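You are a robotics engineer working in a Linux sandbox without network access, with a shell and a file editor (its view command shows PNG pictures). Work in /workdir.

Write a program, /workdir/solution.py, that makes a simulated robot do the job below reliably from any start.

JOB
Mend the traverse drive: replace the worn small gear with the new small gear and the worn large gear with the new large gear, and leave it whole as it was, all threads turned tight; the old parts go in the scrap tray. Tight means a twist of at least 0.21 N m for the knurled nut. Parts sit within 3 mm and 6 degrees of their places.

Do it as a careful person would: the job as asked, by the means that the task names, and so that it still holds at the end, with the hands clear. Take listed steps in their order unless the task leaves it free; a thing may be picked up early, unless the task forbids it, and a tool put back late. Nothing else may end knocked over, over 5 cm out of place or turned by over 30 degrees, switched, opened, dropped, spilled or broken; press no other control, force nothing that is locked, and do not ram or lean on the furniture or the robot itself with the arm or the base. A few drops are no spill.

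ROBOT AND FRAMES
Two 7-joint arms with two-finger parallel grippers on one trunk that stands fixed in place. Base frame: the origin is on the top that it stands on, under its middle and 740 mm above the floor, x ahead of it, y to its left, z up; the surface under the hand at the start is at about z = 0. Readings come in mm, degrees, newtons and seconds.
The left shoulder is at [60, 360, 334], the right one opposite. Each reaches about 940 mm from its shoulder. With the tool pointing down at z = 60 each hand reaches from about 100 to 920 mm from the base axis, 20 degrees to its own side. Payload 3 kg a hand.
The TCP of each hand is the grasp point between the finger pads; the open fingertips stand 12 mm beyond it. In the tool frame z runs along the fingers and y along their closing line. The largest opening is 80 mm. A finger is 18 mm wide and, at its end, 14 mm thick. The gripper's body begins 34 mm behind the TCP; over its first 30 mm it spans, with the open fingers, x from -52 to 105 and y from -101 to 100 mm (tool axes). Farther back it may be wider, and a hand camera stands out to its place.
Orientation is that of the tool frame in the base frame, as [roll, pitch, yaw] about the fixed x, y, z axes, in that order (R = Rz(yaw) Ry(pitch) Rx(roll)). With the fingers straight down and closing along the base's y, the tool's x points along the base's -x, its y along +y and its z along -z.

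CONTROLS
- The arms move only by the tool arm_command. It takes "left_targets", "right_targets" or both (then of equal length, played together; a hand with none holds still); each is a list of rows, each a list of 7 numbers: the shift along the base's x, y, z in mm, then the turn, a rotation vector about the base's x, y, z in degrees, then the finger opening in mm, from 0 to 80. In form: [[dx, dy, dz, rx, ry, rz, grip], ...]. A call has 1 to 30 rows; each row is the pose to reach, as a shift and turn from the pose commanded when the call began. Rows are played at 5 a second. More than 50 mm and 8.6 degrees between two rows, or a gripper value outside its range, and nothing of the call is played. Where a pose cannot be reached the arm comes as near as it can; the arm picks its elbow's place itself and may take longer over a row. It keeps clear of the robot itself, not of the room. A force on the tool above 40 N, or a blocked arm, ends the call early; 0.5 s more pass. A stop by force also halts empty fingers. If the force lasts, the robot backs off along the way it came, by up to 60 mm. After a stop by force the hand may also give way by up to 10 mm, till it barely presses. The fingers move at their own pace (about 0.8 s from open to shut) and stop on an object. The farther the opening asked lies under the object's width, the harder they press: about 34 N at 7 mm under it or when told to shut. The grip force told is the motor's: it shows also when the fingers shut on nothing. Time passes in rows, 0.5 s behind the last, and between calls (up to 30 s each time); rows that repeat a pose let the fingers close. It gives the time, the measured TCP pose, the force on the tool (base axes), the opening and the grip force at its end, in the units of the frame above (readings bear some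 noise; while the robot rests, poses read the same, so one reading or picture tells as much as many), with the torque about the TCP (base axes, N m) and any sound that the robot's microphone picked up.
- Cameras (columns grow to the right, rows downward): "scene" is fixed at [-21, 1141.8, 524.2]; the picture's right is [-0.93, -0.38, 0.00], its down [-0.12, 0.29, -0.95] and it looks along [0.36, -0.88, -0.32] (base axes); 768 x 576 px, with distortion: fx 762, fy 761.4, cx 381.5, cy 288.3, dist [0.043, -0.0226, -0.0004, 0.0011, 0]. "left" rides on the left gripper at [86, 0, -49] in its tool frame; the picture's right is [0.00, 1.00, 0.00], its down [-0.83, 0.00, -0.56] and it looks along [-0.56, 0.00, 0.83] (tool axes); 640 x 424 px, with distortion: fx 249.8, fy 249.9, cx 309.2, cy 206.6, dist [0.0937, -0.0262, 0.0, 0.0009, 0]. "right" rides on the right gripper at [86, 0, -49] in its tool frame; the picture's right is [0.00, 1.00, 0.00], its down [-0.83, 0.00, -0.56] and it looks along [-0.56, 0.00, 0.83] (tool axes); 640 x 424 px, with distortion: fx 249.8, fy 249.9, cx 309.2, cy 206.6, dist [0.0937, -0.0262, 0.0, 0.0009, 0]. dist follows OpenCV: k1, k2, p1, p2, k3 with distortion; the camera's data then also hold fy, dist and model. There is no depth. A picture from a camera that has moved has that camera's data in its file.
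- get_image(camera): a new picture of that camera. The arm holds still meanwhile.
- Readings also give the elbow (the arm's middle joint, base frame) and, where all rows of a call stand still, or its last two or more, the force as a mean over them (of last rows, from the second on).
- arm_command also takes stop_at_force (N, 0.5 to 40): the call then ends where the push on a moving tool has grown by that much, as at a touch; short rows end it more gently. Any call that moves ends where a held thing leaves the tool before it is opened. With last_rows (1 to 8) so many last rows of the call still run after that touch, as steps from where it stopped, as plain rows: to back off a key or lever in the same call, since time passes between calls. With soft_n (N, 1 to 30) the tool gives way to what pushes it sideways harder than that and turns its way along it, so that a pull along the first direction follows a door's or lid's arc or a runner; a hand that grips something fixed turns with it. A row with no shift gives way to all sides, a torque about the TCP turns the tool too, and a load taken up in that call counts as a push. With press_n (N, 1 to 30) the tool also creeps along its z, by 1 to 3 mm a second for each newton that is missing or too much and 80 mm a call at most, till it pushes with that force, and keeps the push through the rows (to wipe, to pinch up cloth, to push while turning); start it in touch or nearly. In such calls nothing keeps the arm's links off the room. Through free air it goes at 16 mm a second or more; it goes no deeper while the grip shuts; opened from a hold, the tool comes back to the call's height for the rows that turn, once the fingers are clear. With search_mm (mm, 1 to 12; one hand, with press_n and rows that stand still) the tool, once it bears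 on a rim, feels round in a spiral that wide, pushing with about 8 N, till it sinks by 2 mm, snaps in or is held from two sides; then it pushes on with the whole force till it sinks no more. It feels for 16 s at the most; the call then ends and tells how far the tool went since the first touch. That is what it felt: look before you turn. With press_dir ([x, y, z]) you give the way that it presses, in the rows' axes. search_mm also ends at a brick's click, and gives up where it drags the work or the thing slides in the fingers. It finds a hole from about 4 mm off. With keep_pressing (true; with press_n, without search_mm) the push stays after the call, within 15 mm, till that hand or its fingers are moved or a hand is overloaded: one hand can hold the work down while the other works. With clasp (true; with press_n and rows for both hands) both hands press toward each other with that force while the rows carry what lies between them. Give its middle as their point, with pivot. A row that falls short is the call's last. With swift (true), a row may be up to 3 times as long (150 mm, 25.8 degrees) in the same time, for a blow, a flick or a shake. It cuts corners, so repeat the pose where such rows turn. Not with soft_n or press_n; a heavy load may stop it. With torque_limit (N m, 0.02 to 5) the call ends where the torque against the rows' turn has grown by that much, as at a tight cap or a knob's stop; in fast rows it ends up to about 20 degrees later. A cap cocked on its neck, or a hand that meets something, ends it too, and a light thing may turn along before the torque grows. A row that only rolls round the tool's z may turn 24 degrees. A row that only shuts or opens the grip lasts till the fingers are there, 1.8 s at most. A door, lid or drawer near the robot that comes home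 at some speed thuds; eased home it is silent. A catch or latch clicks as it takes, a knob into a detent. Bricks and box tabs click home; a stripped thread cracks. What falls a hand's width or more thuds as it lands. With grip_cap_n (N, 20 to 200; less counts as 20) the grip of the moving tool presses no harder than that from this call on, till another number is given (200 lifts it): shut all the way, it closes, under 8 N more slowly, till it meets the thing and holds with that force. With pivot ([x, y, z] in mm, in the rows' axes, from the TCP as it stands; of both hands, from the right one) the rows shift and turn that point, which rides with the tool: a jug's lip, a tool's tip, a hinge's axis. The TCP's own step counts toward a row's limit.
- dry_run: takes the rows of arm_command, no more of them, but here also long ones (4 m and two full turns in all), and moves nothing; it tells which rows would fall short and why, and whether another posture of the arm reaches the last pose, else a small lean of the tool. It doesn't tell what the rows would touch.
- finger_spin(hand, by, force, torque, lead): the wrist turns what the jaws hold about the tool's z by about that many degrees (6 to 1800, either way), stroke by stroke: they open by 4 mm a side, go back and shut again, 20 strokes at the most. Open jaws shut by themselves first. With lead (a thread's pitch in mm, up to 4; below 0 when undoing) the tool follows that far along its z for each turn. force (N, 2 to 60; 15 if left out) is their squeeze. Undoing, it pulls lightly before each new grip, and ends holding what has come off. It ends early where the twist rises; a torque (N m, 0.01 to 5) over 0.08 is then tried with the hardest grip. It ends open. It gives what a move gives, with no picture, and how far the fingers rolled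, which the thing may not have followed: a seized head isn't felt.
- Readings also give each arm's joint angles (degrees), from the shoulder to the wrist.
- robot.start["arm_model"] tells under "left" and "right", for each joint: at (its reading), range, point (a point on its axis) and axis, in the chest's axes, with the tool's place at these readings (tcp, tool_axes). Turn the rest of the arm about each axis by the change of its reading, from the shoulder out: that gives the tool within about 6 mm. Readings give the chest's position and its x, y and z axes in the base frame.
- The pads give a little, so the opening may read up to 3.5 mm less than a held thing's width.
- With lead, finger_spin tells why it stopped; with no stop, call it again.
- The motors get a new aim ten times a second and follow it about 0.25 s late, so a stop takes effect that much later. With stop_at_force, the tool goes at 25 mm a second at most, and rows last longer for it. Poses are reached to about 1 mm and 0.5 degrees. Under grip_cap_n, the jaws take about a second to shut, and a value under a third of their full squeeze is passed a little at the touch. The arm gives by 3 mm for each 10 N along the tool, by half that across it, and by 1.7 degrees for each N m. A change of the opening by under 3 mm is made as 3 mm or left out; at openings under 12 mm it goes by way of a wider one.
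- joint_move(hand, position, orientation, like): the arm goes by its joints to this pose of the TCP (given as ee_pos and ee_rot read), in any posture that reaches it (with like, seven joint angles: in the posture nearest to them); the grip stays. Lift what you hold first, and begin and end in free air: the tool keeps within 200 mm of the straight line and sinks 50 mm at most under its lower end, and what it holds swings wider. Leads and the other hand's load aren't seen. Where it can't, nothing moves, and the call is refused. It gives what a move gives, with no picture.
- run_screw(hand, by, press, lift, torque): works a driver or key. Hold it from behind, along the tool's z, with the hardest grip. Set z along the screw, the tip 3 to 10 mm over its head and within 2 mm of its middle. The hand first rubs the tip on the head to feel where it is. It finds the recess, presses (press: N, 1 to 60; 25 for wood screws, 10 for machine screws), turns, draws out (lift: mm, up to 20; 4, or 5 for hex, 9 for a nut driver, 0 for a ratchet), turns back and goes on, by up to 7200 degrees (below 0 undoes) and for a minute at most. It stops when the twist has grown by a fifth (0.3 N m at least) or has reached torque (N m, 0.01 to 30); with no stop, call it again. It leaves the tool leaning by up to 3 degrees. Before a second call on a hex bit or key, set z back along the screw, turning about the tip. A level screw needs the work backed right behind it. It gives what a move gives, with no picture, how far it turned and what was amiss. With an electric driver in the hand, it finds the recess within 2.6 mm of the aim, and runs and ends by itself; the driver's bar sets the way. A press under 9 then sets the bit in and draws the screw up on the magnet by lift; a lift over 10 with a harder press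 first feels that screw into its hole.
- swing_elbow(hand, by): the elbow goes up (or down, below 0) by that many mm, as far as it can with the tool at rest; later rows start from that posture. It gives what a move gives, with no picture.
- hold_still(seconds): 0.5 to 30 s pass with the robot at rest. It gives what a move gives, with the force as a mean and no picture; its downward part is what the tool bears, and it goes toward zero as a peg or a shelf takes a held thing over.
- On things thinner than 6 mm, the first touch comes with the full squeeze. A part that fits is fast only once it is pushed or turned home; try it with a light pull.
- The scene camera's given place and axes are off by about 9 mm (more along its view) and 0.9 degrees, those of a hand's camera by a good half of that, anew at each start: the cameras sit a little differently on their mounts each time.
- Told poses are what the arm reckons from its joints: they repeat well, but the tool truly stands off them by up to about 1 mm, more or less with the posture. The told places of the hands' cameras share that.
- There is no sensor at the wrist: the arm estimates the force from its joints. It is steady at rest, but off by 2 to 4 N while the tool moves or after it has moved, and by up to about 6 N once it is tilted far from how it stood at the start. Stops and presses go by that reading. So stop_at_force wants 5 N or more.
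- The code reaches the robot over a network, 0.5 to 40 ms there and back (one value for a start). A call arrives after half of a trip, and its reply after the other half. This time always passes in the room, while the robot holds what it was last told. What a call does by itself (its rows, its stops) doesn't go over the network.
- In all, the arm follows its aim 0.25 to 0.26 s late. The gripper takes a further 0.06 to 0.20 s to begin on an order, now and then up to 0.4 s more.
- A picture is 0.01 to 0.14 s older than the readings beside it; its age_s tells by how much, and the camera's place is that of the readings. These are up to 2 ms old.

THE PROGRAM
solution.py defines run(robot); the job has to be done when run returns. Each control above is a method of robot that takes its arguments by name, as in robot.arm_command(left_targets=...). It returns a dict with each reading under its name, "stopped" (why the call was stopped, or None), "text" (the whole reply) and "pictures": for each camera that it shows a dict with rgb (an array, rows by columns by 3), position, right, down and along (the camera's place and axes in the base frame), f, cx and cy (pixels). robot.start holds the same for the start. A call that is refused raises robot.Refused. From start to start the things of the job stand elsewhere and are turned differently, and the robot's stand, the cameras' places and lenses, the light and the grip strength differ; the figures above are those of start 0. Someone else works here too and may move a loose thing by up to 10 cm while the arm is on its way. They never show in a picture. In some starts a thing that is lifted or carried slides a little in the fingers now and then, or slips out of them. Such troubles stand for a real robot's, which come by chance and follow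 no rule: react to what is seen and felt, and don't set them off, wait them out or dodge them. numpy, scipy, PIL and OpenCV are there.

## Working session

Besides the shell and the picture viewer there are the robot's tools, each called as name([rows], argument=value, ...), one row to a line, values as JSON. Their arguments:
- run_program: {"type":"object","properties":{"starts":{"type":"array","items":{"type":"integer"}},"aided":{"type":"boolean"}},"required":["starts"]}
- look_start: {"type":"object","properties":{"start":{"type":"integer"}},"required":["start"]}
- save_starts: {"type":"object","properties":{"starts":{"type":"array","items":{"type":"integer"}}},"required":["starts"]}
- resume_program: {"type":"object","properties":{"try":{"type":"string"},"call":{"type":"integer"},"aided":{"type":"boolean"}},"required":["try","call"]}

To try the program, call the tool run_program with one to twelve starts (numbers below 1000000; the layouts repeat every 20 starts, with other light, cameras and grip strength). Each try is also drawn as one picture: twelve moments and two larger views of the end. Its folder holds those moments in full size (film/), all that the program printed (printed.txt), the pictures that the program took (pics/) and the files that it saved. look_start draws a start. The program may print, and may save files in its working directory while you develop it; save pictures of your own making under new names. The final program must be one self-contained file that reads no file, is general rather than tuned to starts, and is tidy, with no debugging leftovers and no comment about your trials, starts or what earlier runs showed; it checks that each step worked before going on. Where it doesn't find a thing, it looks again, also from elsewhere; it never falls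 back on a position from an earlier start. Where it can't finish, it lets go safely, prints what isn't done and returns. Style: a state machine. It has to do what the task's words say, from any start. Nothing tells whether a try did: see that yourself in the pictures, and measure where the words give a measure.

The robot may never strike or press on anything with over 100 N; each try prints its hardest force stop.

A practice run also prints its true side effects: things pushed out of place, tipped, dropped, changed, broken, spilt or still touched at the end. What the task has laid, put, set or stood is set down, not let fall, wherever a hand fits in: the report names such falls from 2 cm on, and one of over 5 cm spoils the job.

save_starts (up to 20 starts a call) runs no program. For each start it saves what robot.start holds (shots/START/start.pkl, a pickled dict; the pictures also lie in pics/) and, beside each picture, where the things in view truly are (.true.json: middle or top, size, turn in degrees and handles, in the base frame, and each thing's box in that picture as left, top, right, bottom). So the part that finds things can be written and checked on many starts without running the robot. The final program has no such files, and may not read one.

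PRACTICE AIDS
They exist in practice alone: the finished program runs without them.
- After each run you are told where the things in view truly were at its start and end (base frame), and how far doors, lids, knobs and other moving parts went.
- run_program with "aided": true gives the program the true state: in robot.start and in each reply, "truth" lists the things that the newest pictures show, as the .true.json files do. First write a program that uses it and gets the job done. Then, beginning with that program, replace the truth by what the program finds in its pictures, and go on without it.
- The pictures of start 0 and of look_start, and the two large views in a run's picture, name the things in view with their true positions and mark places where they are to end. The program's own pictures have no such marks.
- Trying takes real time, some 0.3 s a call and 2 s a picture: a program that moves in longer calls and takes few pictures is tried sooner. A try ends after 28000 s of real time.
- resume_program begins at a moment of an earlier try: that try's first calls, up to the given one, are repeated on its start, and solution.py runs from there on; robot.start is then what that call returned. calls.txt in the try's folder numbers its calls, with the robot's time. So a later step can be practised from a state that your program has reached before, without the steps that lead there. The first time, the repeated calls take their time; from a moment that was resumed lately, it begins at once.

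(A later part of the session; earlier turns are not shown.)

View /workdir/pics/scenes1.png

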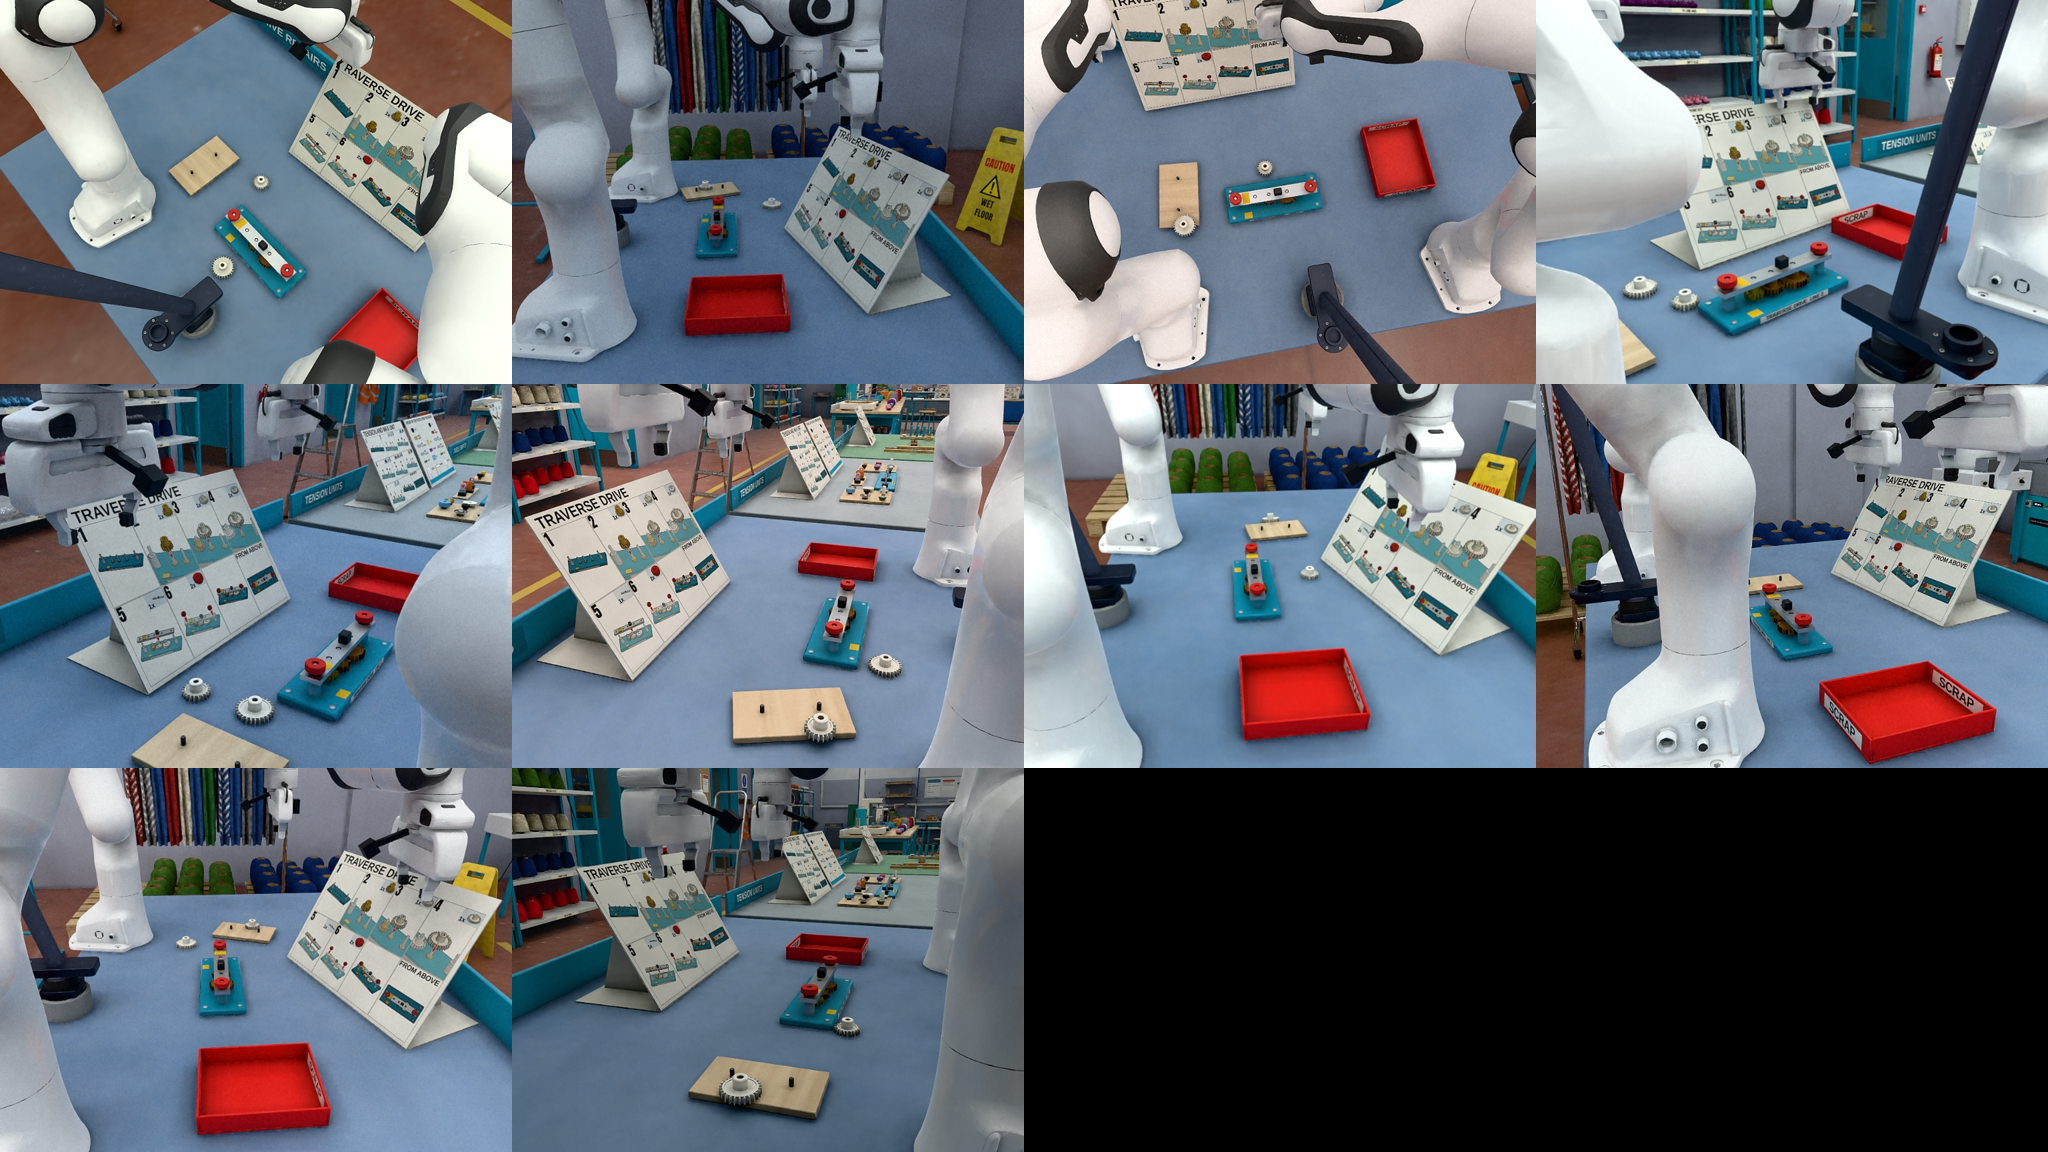

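```bash
mkdir -p /workdir/dev && cd /workdir/dev && cat > base.py <<'E'
import time, pickle
import numpy as np, cv2
from scipy.spatial.transform import Rotation as Rot
def down(yaw, tilt=0.0):
    """tool down; camera side at heading yaw"""
    return Rot.from_euler('z',yaw,degrees=True)*Rot.from_euler('x',180,degrees=True)*Rot.from_euler('y',tilt,degrees=True)
class A:
    def __init__(s,robot):
        s.r=robot; s.last=robot.start; s.g={h:robot.start[h+'_grip_width'] for h in('left','right')}; s.n=0; s.log=[]
    def pose(s,h):
        return np.array(s.last[h+'_ee_pos'],float),Rot.from_euler('xyz',s.last[h+'_ee_rot'],degrees=True)
    def call(s,name,**k):
        t=time.time(); r=getattr(s.r,name)(**k)
        if 'left_ee_pos' in r: s.last=r
        return r
    def go(s,h,p=None,R=None,g=None,step=40,astep=8,hold=0,**k):
        p0,R0=s.pose(h)
        p=p0 if p is None else np.array(p,float); R=R0 if R is None else R
        if g is not None: s.g[h]=g
        rv=(R*R0.inv()).as_rotvec(degrees=True); d=p-p0
        n=int(max(1,np.ceil(np.linalg.norm(d)/step),np.ceil(np.linalg.norm(rv)/astep)))
        rows=[[*map(float,d*i/n),*map(float,rv*i/n),float(s.g[h])] for i in range(1,n+1)]
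        rows+=[rows[-1]]*hold
        r=s.call('arm_command',**{h+'_targets':rows},**k)
        s.show(h,'go',p); return r
    def show(s,h,tag='',p=None):
        r=s.last
        print(tag,h,None if p is None else np.round(p,1),'t',r['time_s'],'pos',r[h+'_ee_pos'],r[h+'_ee_rot'],'F',r[h+'_wrist_force'],'M',r[h+'_moment'],'w',r[h+'_grip_width'],r[h+'_gripper_force'],'stop',r['stopped'])
    def look(s,h,tag):
        r=s.call('get_image',camera=h)
        rec={k:v for k,v in s.last.items() if k!='pictures'}; rec['pic']=r['pictures'][h]; rec['hand']=h
        pickle.dump(rec,open(f'v_{tag}.pkl','wb')); return r
E
cat > e1.py <<'E'
def run(robot):
    a=A(robot)
    print([t for t in robot.start['truth']] if 'truth' in robot.start else None)
    h='left'
    p,R=a.pose(h)
    t=time.time()
    r=a.go(h,[300,250,340]); print(time.time()-t, list(r.keys()), list(r['pictures'].keys())); print(r['text'])
    t=time.time(); r=a.look(h,'a'); print(time.time()-t,list(r.keys())); print(r['text'])
    a.go(h,[270,70,200]); a.look(h,'b')
    a.go(h,[270,70,110]); a.look(h,'c')
    a.go(h,[270,164,90]); a.look(h,'d')
    a.go(h,[330,70,120],down(180,-34)); a.look(h,'e')
    a.go(h,[270,70,200],down(180))
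    a.go(h,[376,230,200],down(180))
    a.go(h,[376,230,50],down(180)); a.look(h,'f')
    a.go(h,[364,324,60],down(180)); a.look(h,'g')
    a.go(h,[364,324,200],down(180))
    a.go(h,[330,100,220],down(180,40)); a.look(h,'h')
E
cat base.py e1.py > ../solution.py
```

```text
(no output)
```

run_program(starts=[0], aided=true)

```text
start 0: the program ran to its end; ended at 17 s after 19 calls; force stops 0; side effects: none; picture: runs/003_start0/film.png
truly, at the start (base frame, mm): brass pinion middle [270.0, 116.0, 30.0], turned -90.0 degrees; small gear middle [376.0, 230.0, 12.0], turned 133.0 degrees; large gear middle [364.0, 324.0, 24.0], turned 175.0 degrees; shaft bridge middle [270.0, 70.0, 57.0], turned -90.0 degrees; knurled nut middle [270.0, 164.0, 59.0], turned -90.0 degrees; knurled nut middle [270.0, -24.0, 59.0], turned -90.0 degrees; worn small gear middle [270.0, 82.0, 30.0], turned -90.0 degrees; worn large gear middle [270.0, 35.0, 30.0], turned -90.0 degrees; leaflet middle [619.0, -70.0, 133.0], turned -105.0 degrees; spares board middle [280.0, 330.0, 12.0], turned -103.0 degrees
truly, at the end (base frame, mm): brass pinion middle [270.0, 116.0, 30.0], turned -90.0 degrees; small gear middle [376.0, 230.0, 12.0], turned 133.0 degrees; large gear middle [364.0, 324.0, 24.0], turned 175.0 degrees; shaft bridge middle [270.0, 70.0, 57.0], turned -90.0 degrees; knurled nut middle [270.0, 164.0, 59.0], turned -90.0 degrees; knurled nut middle [270.0, -24.0, 59.0], turned -90.0 degrees; worn small gear middle [270.0, 82.0, 30.0], turned -90.0 degrees; worn large gear middle [270.0, 35.0, 30.0], turned -90.0 degrees; scrap tray top [320.0, -270.0, 4.0], turned -90.0 degrees; leaflet middle [619.0, -70.0, 133.0], turned -105.0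 degrees; spares board middle [280.0, 330.0, 12.0], turned -103.0 degrees; scrap tray middle [320.0, -270.0, 18.0], turned -90.0 degrees
eft_elbow', 'right_ee_pos', 'right_ee_rot', 'right_wrist_force', 'right_moment', 'right_grip_width', 'right_gripper_force', 'right_joint angles', 'right_elbow', "left joints allow a turn about the tool's z of", 'chest position', 'chest axes', 'truth', 'pictures'] []
time_s: 1.8
left_ee_pos: [299.8, 250.2, 339.7]
left_ee_rot: [-180.0, 0.1, -180.0]
left_wrist_force: [-0.2, 0.1, -0.2]
left_moment: [-0.09, 0.13, -0.11]
left_grip_width: 79.9
left_gripper_force: 0.0
left_joint angles: [7.4, -57.8, 14.9, 162.5, 13.0, 74.6, 12.0]
left_elbow: [-166.1, 368.0, 569.9]
right_ee_pos: [637.6, -67.1, 289.9]
right_ee_rot: [180.0, 0.0, -180.0]
right_wrist_force: [0.3, -0.8, -0.6]
right_moment: [0.07, 0.0, 0.0]
right_grip_width: 79.9
right_gripper_force: 0.1
right_joint angles: [22.6, 19.3, 4.9, 98.9, -1.8, 61.9, 28.0]
right_elbow: [225.0, -283.9, 605.0]
left joints allow a turn about the tool's z of: [290.0, -140.0]
chest position: [0.1, -0.0, 333.8]
chest axes: [[1.0, 0.0, 0.0], [0.0, 1.0, 0.0], [0.0, 0.0, 1.0]]
0.7226181030273438 ['stopped', 'text', 'taken', 'truth', 'pictures']
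taken
go left [270.  70. 200.] t 3.5 pos [270.2, 69.9, 199.9] [179.9, -0.2, -179.8] F [-0.1, -1.6, 0.5] M [0.15, 0.11, 0.0] w 79.9 0.0 stop None
go left [270.  70. 110.] t 4.7 pos [270.0, 69.5, 110.4] [180.0, -0.1, -179.9] F [-0.5, -2.1, 1.4] M [0.28, 0.16, 0.11] w 79.9 0.0 stop None
go left [270. 164.  90.] t 6.1 pos [269.9, 164.5, 89.9] [-179.7, -0.1, -179.9] F [-1.9, 0.9, 2.1] M [-0.17, -0.24, 0.06] w 79.9 0.0 stop None
go left [330.  70. 120.] t 7.7 pos [330.2, 69.7, 119.5] [179.7, 33.9, -179.8] F [0.4, 1.6, 1.8] M [-0.09, 0.2, -0.19] w 79.9 0.0 stop None
go left [270.  70. 200.] t 9.2 pos [269.4, 70.1, 200.0] [-179.4, 0.5, 179.7] F [-1.3, -0.7, 2.4] M [0.07, -0.03, 0.04] w 79.9 0.0 stop None
go left [376. 230. 200.] t 10.8 pos [375.9, 230.8, 200.4] [-180.0, -0.2, -179.9] F [-0.4, -0.7, 2.3] M [0.04, -0.16, -0.12] w 79.9 0.0 stop None
go left [376. 230.  50.] t 12.3 pos [376.8, 229.0, 50.4] [179.5, 0.0, -179.8] F [0.7, -1.1, 2.0] M [-0.03, 0.06, 0.07] w 79.9 0.1 stop None
go left [364. 324.  60.] t 13.6 pos [363.5, 324.4, 59.2] [-179.9, 0.1, -179.9] F [-2.9, -0.7, 2.9] M [-0.06, -0.27, 0.0] w 79.9 0.1 stop None
go left [364. 324. 200.] t 15.3 pos [363.5, 323.1, 200.6] [-179.8, 0.1, 179.5] F [-0.1, -0.3, 1.3] M [-0.01, 0.09, 0.02] w 79.9 0.1 stop None
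go left [330. 100. 220.] t 17.1 pos [331.0, 100.6, 220.5] [179.5, -40.4, -179.8] F [-0.3, -2.9, 2.0] M [0.09, -0.07, -0.15] w 79.9 0.0 stop None
```

```bash
cd /workdir; ls runs/003_start0 runs/003_start0/pics; head -c 2500 runs/003_start0/printed.txt; cat runs/003_start0/calls.txt | head -5; cat > dev/mont.py <<'E'
import sys,pickle,cv2,numpy as np,glob
def mont(ims,out,cols=2,scale=1.0,labels=None):
    ims=[cv2.resize(i,None,fx=scale,fy=scale,interpolation=cv2.INTER_CUBIC if scale>1 else cv2.INTER_AREA) for i in ims]
    h=max(i.shape[0] for i in ims); w=max(i.shape[1] for i in ims); rows=(len(ims)+cols-1)//cols
    o=np.zeros((rows*h,cols*w,3),np.uint8)
    for k,i in enumerate(ims):
        o[k//cols*h:k//cols*h+i.shape[0],k%cols*w:k%cols*w+i.shape[1]]=i
        if labels: cv2.putText(o,str(labels[k]),(k%cols*w+3,k//cols*h+14),0,0.5,(0,255,255),1)
    cv2.imwrite(out,o)
if __name__=='__main__':
    out=sys.argv[1]; cols=int(sys.argv[2]); sc=float(sys.argv[3]); fs=sys.argv[4:]
    ims=[pickle.load(open(f,'rb'))['pic']['rgb'][...,::-1].copy() if f.endswith('pkl') else cv2.imread(f) for f in fs]
    mont(ims,out,cols,sc,[f.split('/')[-1] for f in fs])
E
python3 dev/mont.py pics/m.png 2 1.5 runs/003_start0/v_{a,b,c,d}.pkl; python3 dev/mont.py pics/m2.png 2 1.5 runs/003_start0/v_{e,f,g,h}.pkl
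```

```text
runs/003_start0:
calls.txt
film
film.png
pics
printed.txt
solution.py
v_a.pkl
v_b.pkl
v_c.pkl
v_d.pkl
v_e.pkl
v_f.pkl
v_g.pkl
v_h.pkl

runs/003_start0/pics:
000_left.json
000_left.png
000_right.json
000_right.png
000_scene.json
000_scene.png
002_left.json
002_left.png
004_left.json
004_left.png
006_left.json
006_left.png
009_left.json
009_left.png
011_left.json
011_left.png
016_left.json
016_left.png
018_left.json
018_left.png
021_left.json
021_left.png
[{'name': 'brass pinion', 'centre': [270.0, 116.0, 30.0], 'size': [32.0, 31.0, 24.0], 'yaw': -90.0, 'tilt': 0, 'foot_top_z': [18.0, 42.0]}, {'name': 'small gear', 'centre': [376.0, 230.0, 12.0], 'size': [43.0, 43.0, 24.0], 'yaw': 133.0, 'tilt': 0, 'foot_top_z': [0.0, 24.0]}, {'name': 'large gear', 'centre': [364.0, 324.0, 24.0], 'size': [56.0, 55.0, 24.0], 'yaw': 175.0, 'tilt': 0, 'foot_top_z': [12.0, 36.0]}, {'name': 'shaft bridge', 'centre': [270.0, 70.0, 57.0], 'size': [220.0, 32.0, 26.0], 'yaw': -90.0, 'tilt': 0, 'foot_top_z': [44.0, 70.0]}, {'name': 'knurled nut', 'centre': [270.0, 164.0, 59.0], 'size': [30.0, 29.0, 16.0], 'yaw': -90.0, 'tilt': 0, 'foot_top_z': [51.0, 67.0]}, {'name': 'knurled nut', 'centre': [270.0, -24.0, 59.0], 'size': [30.0, 29.0, 16.0], 'yaw': -90.0, 'tilt': 0, 'foot_top_z': [51.0, 67.0]}, {'name': 'worn small gear', 'centre': [270.0, 82.0, 30.0], 'size': [43.0, 43.0, 24.0], 'yaw': -90.0, 'tilt': 0, 'foot_top_z': [18.0, 42.0]}, {'name': 'worn large gear', 'centre': [270.0, 35.0, 30.0], 'size': [56.0, 55.0, 24.0], 'yaw': -90.0, 'tilt': 0, 'foot_top_z': [18.0, 42.0]}, {'name': 'leaflet', 'centre': [619.0, -70.0, 133.0], 'size': [420.0, 193.0, 265.0], 'yaw': -105.0, 'tilt': 0, 'foot_top_z': [0.0, 265.0]}, {'name': 'spares board', 'centre': [280.0, 330.0, 12.0], 'size': [100.0, 170.0, 24.0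], 'yaw': -103.0, 'tilt': 0, 'foot_top_z': [0.0, 24.0]}]
go left [300. 250. 340.] t 1.8 pos [299.8, 250.2, 339.7] [-180.0, 0.1, -180.0] F [-0.2, 0.1, -0.2] M [-0.09, 0.13, -0.11] w 79.9 0.0 stop None
1.1161243915557861 ['stopped', 'text', 'time_s', 'left_ee_pos', 'left_ee_rot', 'left_wrist_force', 'left_moment', 'left_grip_width', 'left_gripper_force', 'left_joint angles', 'left_elbow', 'right_ee_pos', 'right_ee_rot', 'right_wrist_force', 'right_moment', 'right_grip_width', 'right_gripper_force', 'right_joint angles', 'right_elbow', "left joints allow a turn about the tool's z of", 'chest position', 'chest axes', 'truth', 'pictures'] []
time_s: 1.8
left_ee_pos: [299.8, 250.2, 339.7]
left_ee_rot: [-180.0, 0.1, -180.0]
left_wrist_force: [-0.2, 0.1, -0.2]
left_moment: [-0.09, 0.13, -0.11]
left_grip_width: 79.9
left_gripper_force: 0.0
left_joint angles: [7.4, -57.8, 14.9, 162.5, 13.0, 74.6, 12.0]
left_elbow: [-166.1, 368.0, 569.9]
right_ee_pos: [637.6, -67.1, 289.9]
right_ee_rot: [180.0, 0.0, -180.0]
right_wrist_force: [0.3, -0.8, -0.6]
right_moment: [0.07, 0.0, 0.0]
right_grip_width: 79.9
right_gripper_force: 0.1
right_joint angles: [22.6, 19.3, 4.9, 91 1.8 s arm_command
2 1.8 s get_image
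3 3.5 s arm_command
4 3.6 s get_image
5 4.7 s arm_command
```

View /workdir/pics/m.png

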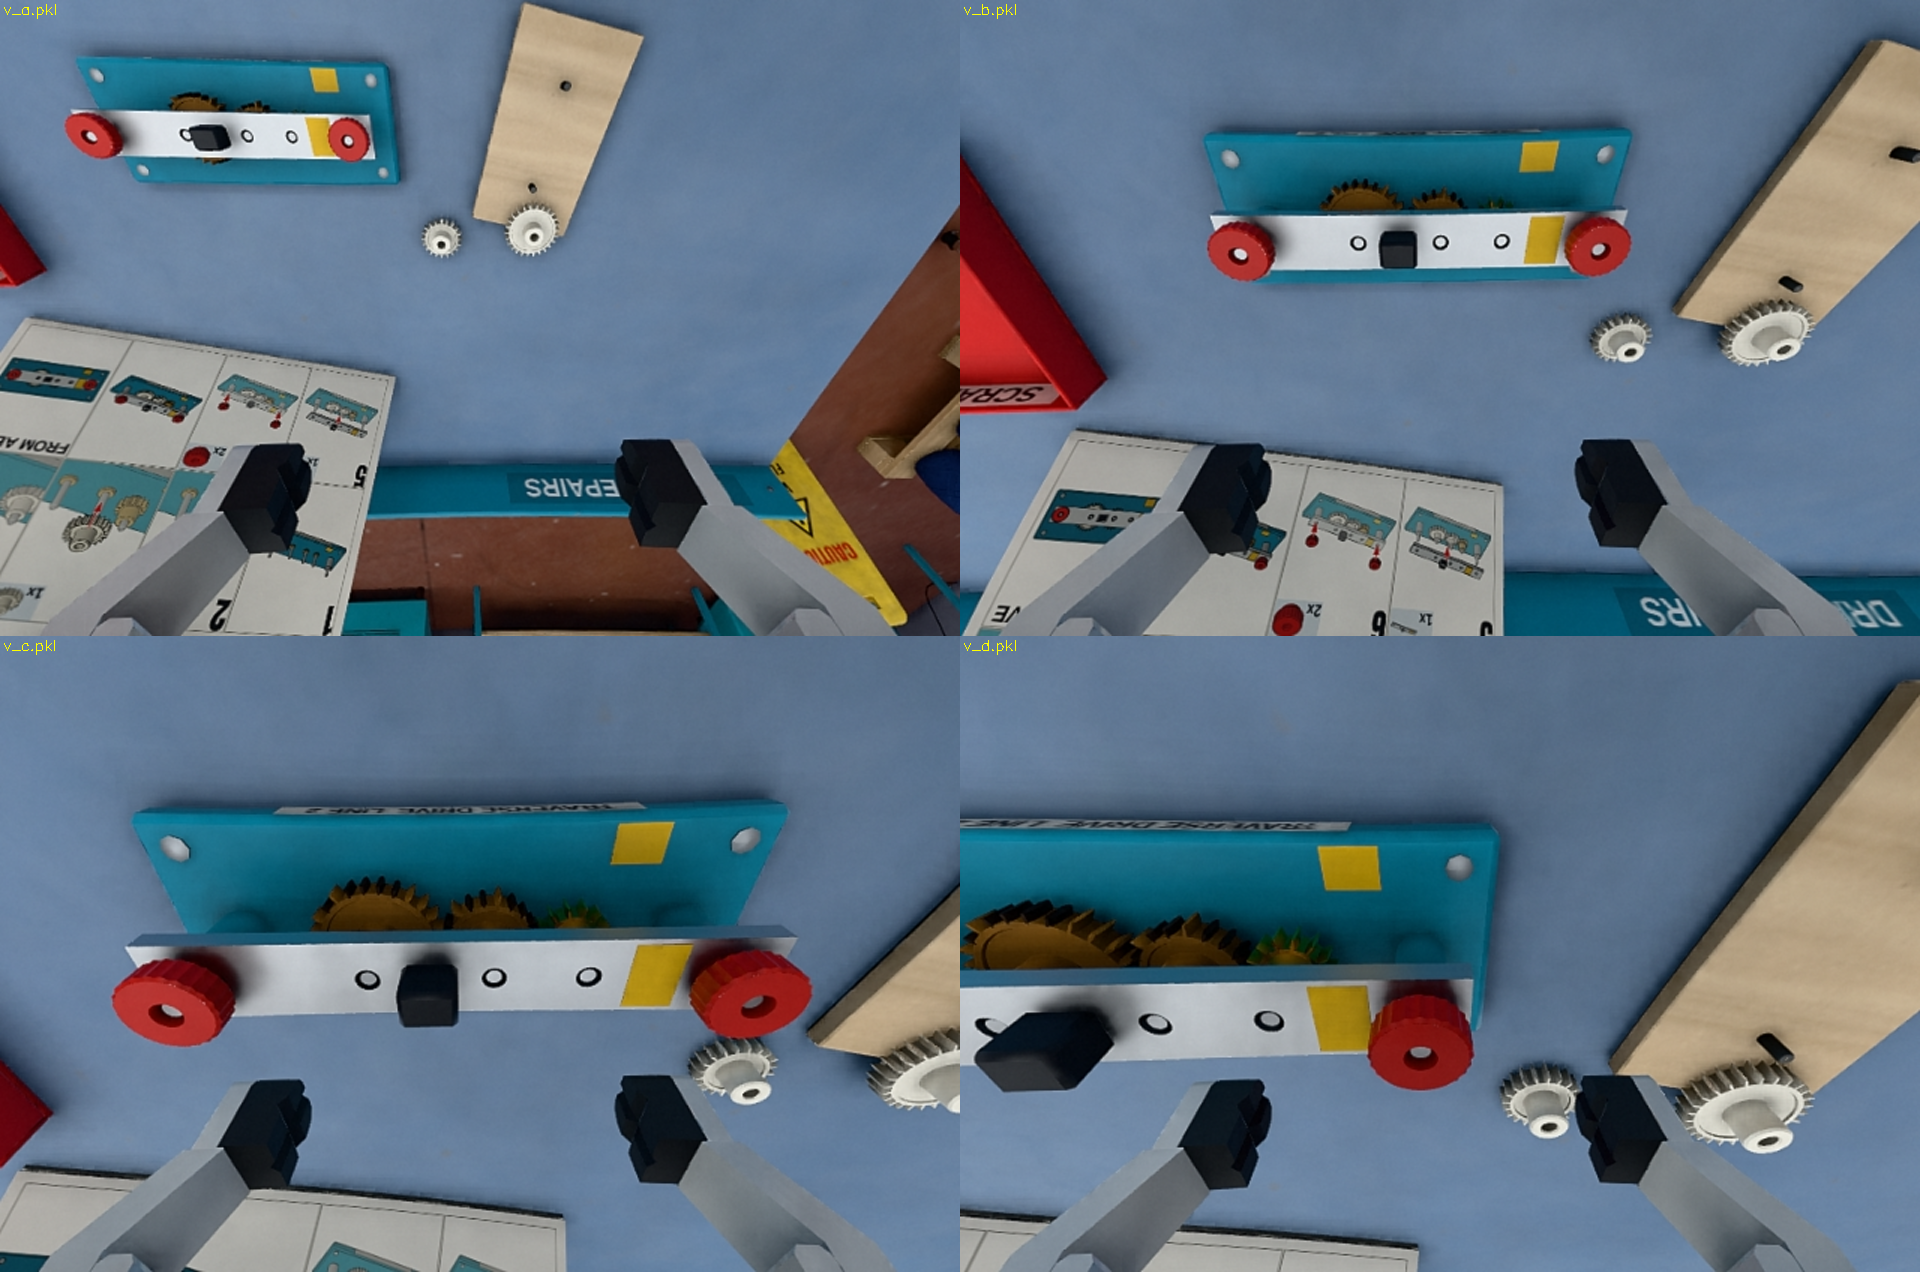

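View /workdir/pics/m2.png

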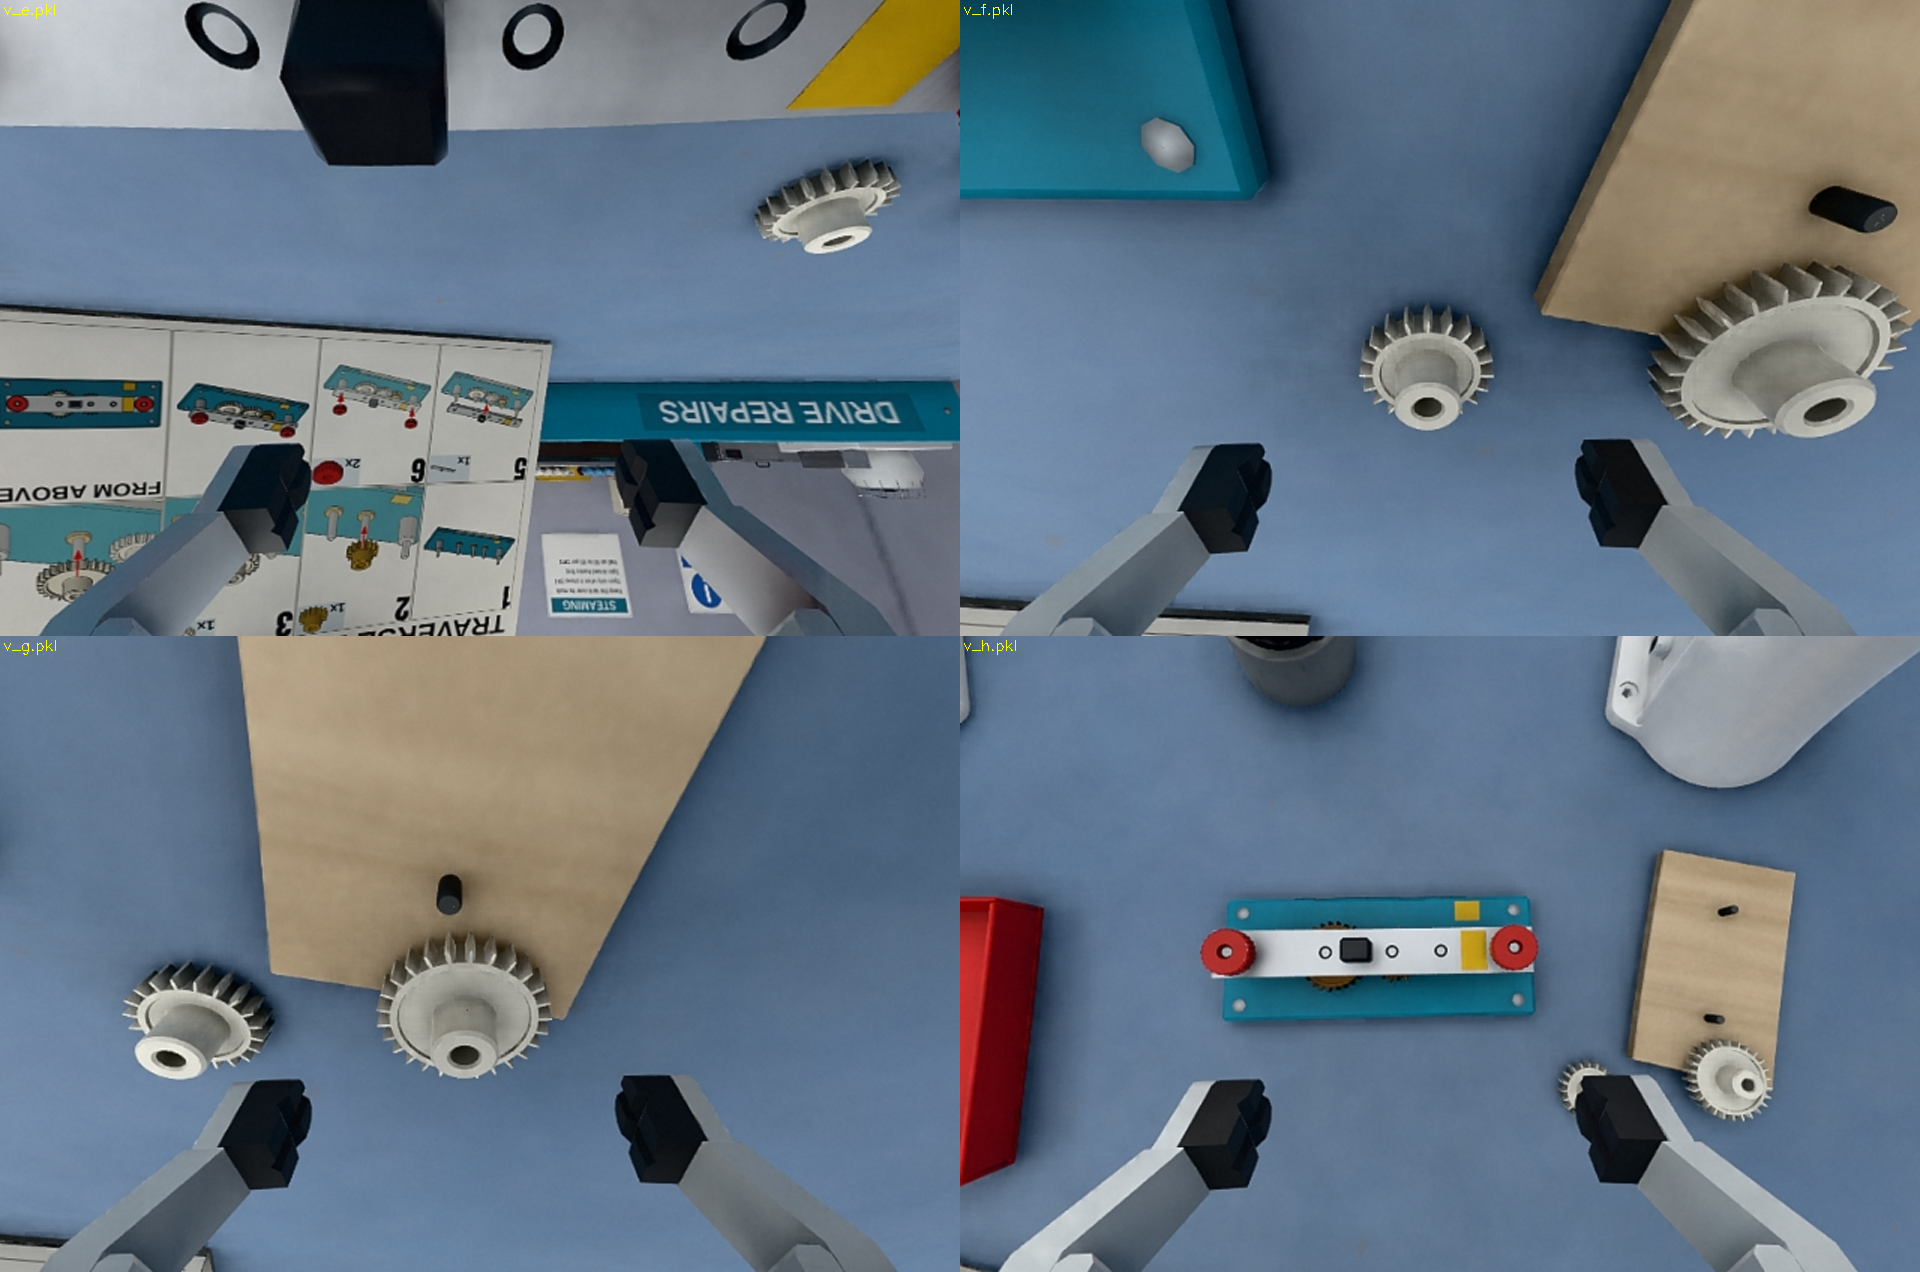

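```bash
cd /workdir/dev && cat > e2.py <<'E'
def run(robot):
    a=A(robot)
    h='left'
    a.go(h,[300,250,340])
    a.go(h,[270,164,150]); 
    a.go(h,[270,164,100],g=45)
    a.go(h,[270,164,66],step=15,hold=1); a.look(h,'a')
    a.go(h,g=20,hold=4); a.look(h,'b')
    for i in range(4):
        r=a.call('finger_spin',hand=h,by=-720,force=20,torque=1.0,lead=-1.25); print(r['text']); a.look(h,'c%d'%i)
        if r['left_grip_width']<32: break
E
cat base.py e2.py > ../solution.py
```

```text
(no output)
```

run_program(starts=[0], aided=true)

```text
start 0: the program ran to its end; ended at 89 s after 11 calls; force stops 1, the hardest at 45 N; side effects: td nut0 is still touched; picture: runs/004_start0/film.png
truly, at the start (base frame, mm): brass pinion middle [270.0, 116.0, 30.0], turned -90.0 degrees; small gear middle [376.0, 230.0, 12.0], turned 133.0 degrees; large gear middle [364.0, 324.0, 24.0], turned 175.0 degrees; shaft bridge middle [270.0, 70.0, 57.0], turned -90.0 degrees; knurled nut middle [270.0, 164.0, 59.0], turned -90.0 degrees; knurled nut middle [270.0, -24.0, 59.0], turned -90.0 degrees; worn small gear middle [270.0, 82.0, 30.0], turned -90.0 degrees; worn large gear middle [270.0, 35.0, 30.0], turned -90.0 degrees; leaflet middle [619.0, -70.0, 133.0], turned -105.0 degrees; spares board middle [280.0, 330.0, 12.0], turned -103.0 degrees
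truly, at the end (base frame, mm): brass pinion middle [270.0, 116.0, 30.0], turned -90.0 degrees; small gear middle [376.0, 230.0, 12.0], turned 133.0 degrees; large gear middle [364.0, 324.0, 24.0], turned 175.0 degrees; shaft bridge middle [270.0, 70.0, 57.0], turned -90.0 degrees; knurled nut middle [270.0, 164.0, 62.0], turned 2.0 degrees; worn small gear middle [270.0, 82.0, 30.0], turned -90.0 degrees; worn large gear middle [270.0, 35.0, 30.0], turned -90.0 degrees; spares board middle [280.0, 330.0, 12.0], turned -103.0 degrees; leaflet middle [619.0, -70.0, 133.0], turned -105.0 degrees; scrap tray middle [320.0, -270.0, 18.0], turned -90.0 degrees
go left [300. 250. 340.] t 1.8 pos [299.8, 250.2, 339.7] [-180.0, 0.1, -180.0] F [-0.2, 0.1, -0.2] M [-0.09, 0.13, -0.11] w 79.9 0.0 stop None
go left [270. 164. 150.] t 3.5 pos [270.5, 164.3, 149.6] [180.0, -0.2, -179.8] F [0.1, -1.3, 0.4] M [0.05, 0.09, 0.1] w 79.9 0.0 stop None
go left [270. 164. 100.] t 4.4 pos [269.2, 163.4, 101.1] [180.0, -0.2, -179.8] F [-1.8, -0.7, 1.7] M [0.04, -0.19, 0.05] w 44.9 0.0 stop None
go left [270. 164.  66.] t 6.7 pos [270.4, 163.6, 65.8] [-179.8, -0.1, -179.9] F [0.0, 0.0, 1.0] M [-0.11, 0.09, 0.12] w 44.9 0.0 stop None
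go left [270.4 163.6  65.8] t 8.5 pos [270.4, 163.1, 65.7] [-179.8, -0.1, -179.9] F [-0.2, -1.9, 0.9] M [-0.39, 0.03, -0.03] w 29.4 31.2 stop None
time_s: 71.1
left_ee_pos: [268.4, 163.4, 70.9]
left_ee_rot: [180.0, 0.3, -179.7]
left_wrist_force: [-0.2, -2.0, 0.7]
left_mean force: [-0.29, -2.18, 0.94]
left_moment: [0.1, 0.0, 0.04]
left_grip_width: 45.5
left_gripper_force: 0.0
left_joint angles: [-38.0, -16.8, 100.8, 169.3, 66.3, 17.8, -1.7]
left_elbow: [26.8, 231.1, 632.3]
right_ee_pos: [637.5, -67.0, 289.9]
right_ee_rot: [180.0, 0.0, -180.0]
right_wrist_force: [-0.6, -0.9, -1.2]
right_mean force: [-0.57, -0.98, -1.18]
right_moment: [-0.02, -0.23, 0.07]
right_grip_width: 79.9
right_gripper_force: 0.1
right_joint angles: [22.6, 19.3, 4.9, 98.9, -1.8, 61.9, 28.0]
right_elbow: [225.0, -283.9, 605.0]
chest position: [0.1, -0.0, 333.8]
chest axes: [[1.0, 0.0, 0.0], [0.0, 1.0, 0.0], [0.0, 0.0, 1.0]]
fingers rolled: -720.0
strokes: 6
time_s: 88.6
left_ee_pos: [271.0, 162.6, 70.3]
left_ee_rot: [-180.0, 0.3, 110.3]
left_wrist_force: [-0.5, -0.9, 1.6]
left_mean force: [1.21, -1.01, 0.78]
left_moment: [0.11, 0.03, 0.03]
left_grip_width: 28.4
left_gripper_force: 19.3
left_joint angles: [-43.7, -3.4, 96.3, 173.4, 31.0, 6.9, -47.9]
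left_elbow: [95.9, 281.0, 649.0]
right_ee_pos: [637.5, -66.9, 289.9]
right_ee_rot: [180.0, 0.0, -180.0]
right_wrist_force: [-1.2, -0.4, -0.5]
right_mean force: [-0.53, -0.75, -0.85]
right_moment: [0.04, -0.22, 0.11]
right_grip_width: 79.9
right_gripper_force: 0.2
right_joint angles: [22.6, 19.3, 4.9, 98.9, -1.8, 61.9, 28.0]
right_elbow: [225.0, -283.9, 605.0]
chest position: [0.1, -0.0, 333.8]
chest axes: [[1.0, 0.0, 0.0], [0.0, 1.0, 0.0], [0.0, 0.0, 1.0]]
stops so far: 1, the hardest at 45 N
stopped: the force on the tool passed its limit at 45 N (the readings are from after the stop); the commanded pose is now the measured one
fingers rolled: -110.0
strokes: 2
```

```bash
cd /workdir; python3 dev/mont.py pics/m.png 2 1.3 runs/004_start0/v_*.pkl
```

```text
(no output)
```

View /workdir/pics/m.png

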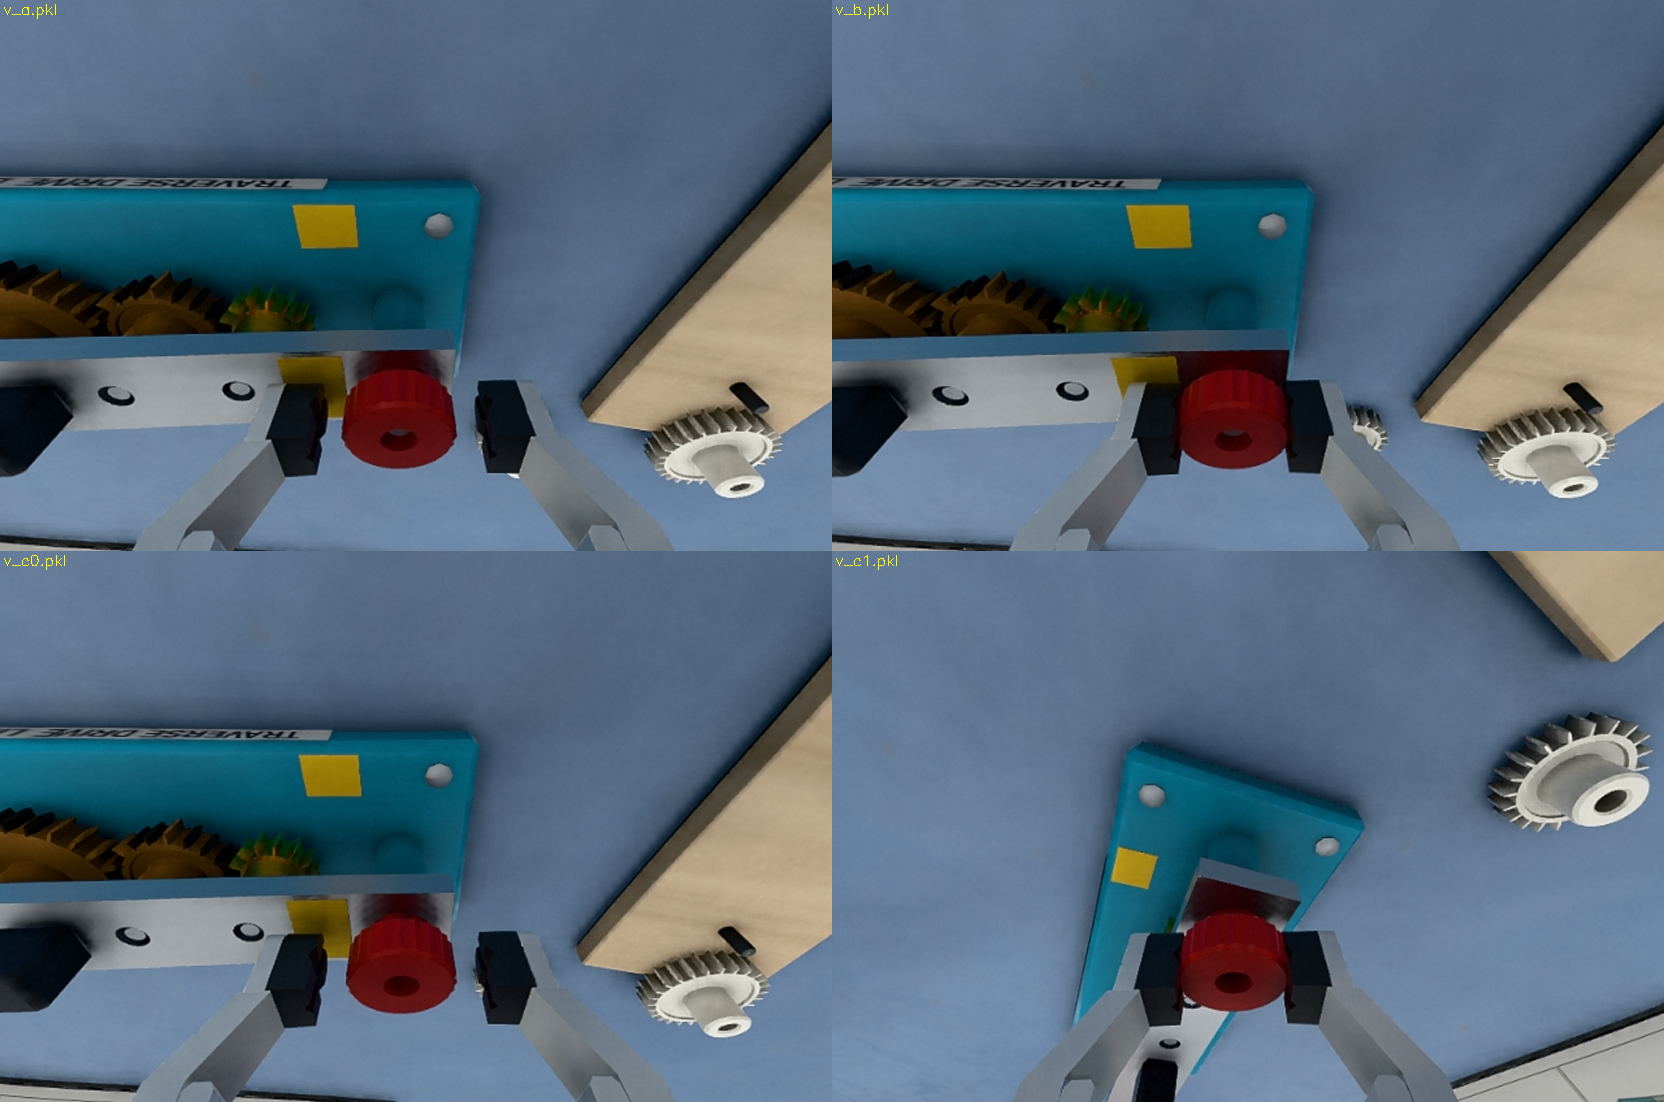

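View /workdir/runs/004_start0/film.png

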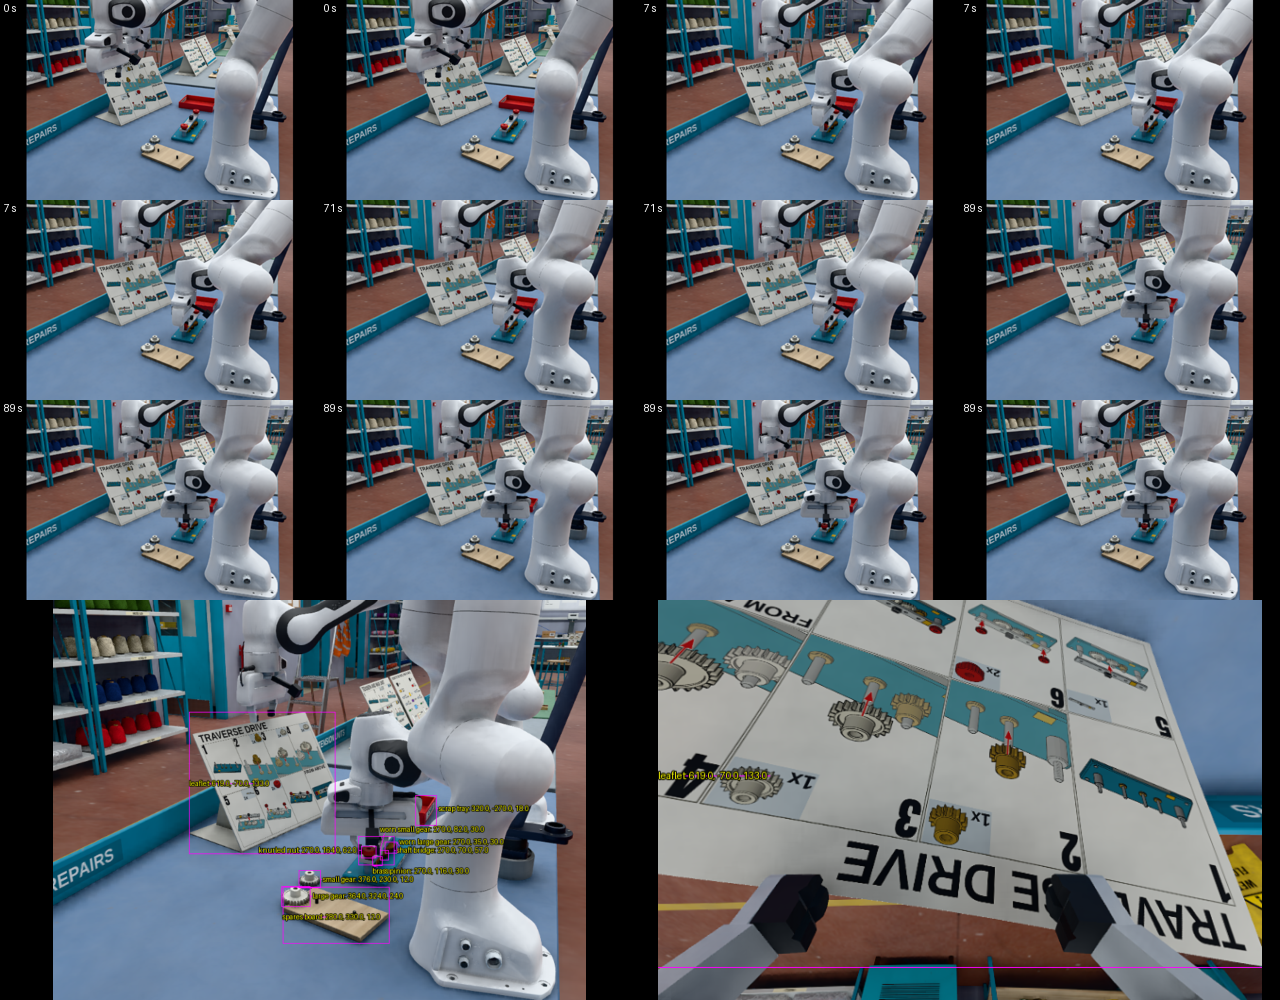

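```bash
cd /workdir/dev && cat > e3.py <<'E'
def tr(r,*names):
    print('   truth',[(t['name'],t['centre'],t['yaw'],t['tilt']) for t in r.get('truth',[]) if any(n in t['name'] for n in names) and 'centre' in t])
def run(robot):
    a=A(robot)
    h='right'
    a.go('left',[400,450,340])
    a.go(h,[600,-67,340]); a.go(h,[300,0,340])
    a.go(h,[270,164,150],down(180+45)); 
    a.go(h,[270,164,100],g=45)
    a.go(h,[270,164,66],step=15,hold=1); a.look(h,'a')
    for i in range(6):
        t=time.time()
        r=a.call('finger_spin',hand=h,by=-720,force=20,torque=1.0,lead=-1.25); a.show(h,'spin'); print(time.time()-t, r['right_joint angles'],r['text'].split('chest axes')[1][50:]); tr(a.look(h,'c%d'%i),'nut')
        if r[h+'_grip_width']<32: break
    p,R=a.pose(h)
    a.go(h,p+[0,0,30],g=20);tr(a.look(h,'d'),'nut')
    a.go(h,p+[-40,-40,50],g=20);tr(a.look(h,'e'),'nut')
E
cat base.py e3.py > ../solution.py
```

```text
(no output)
```

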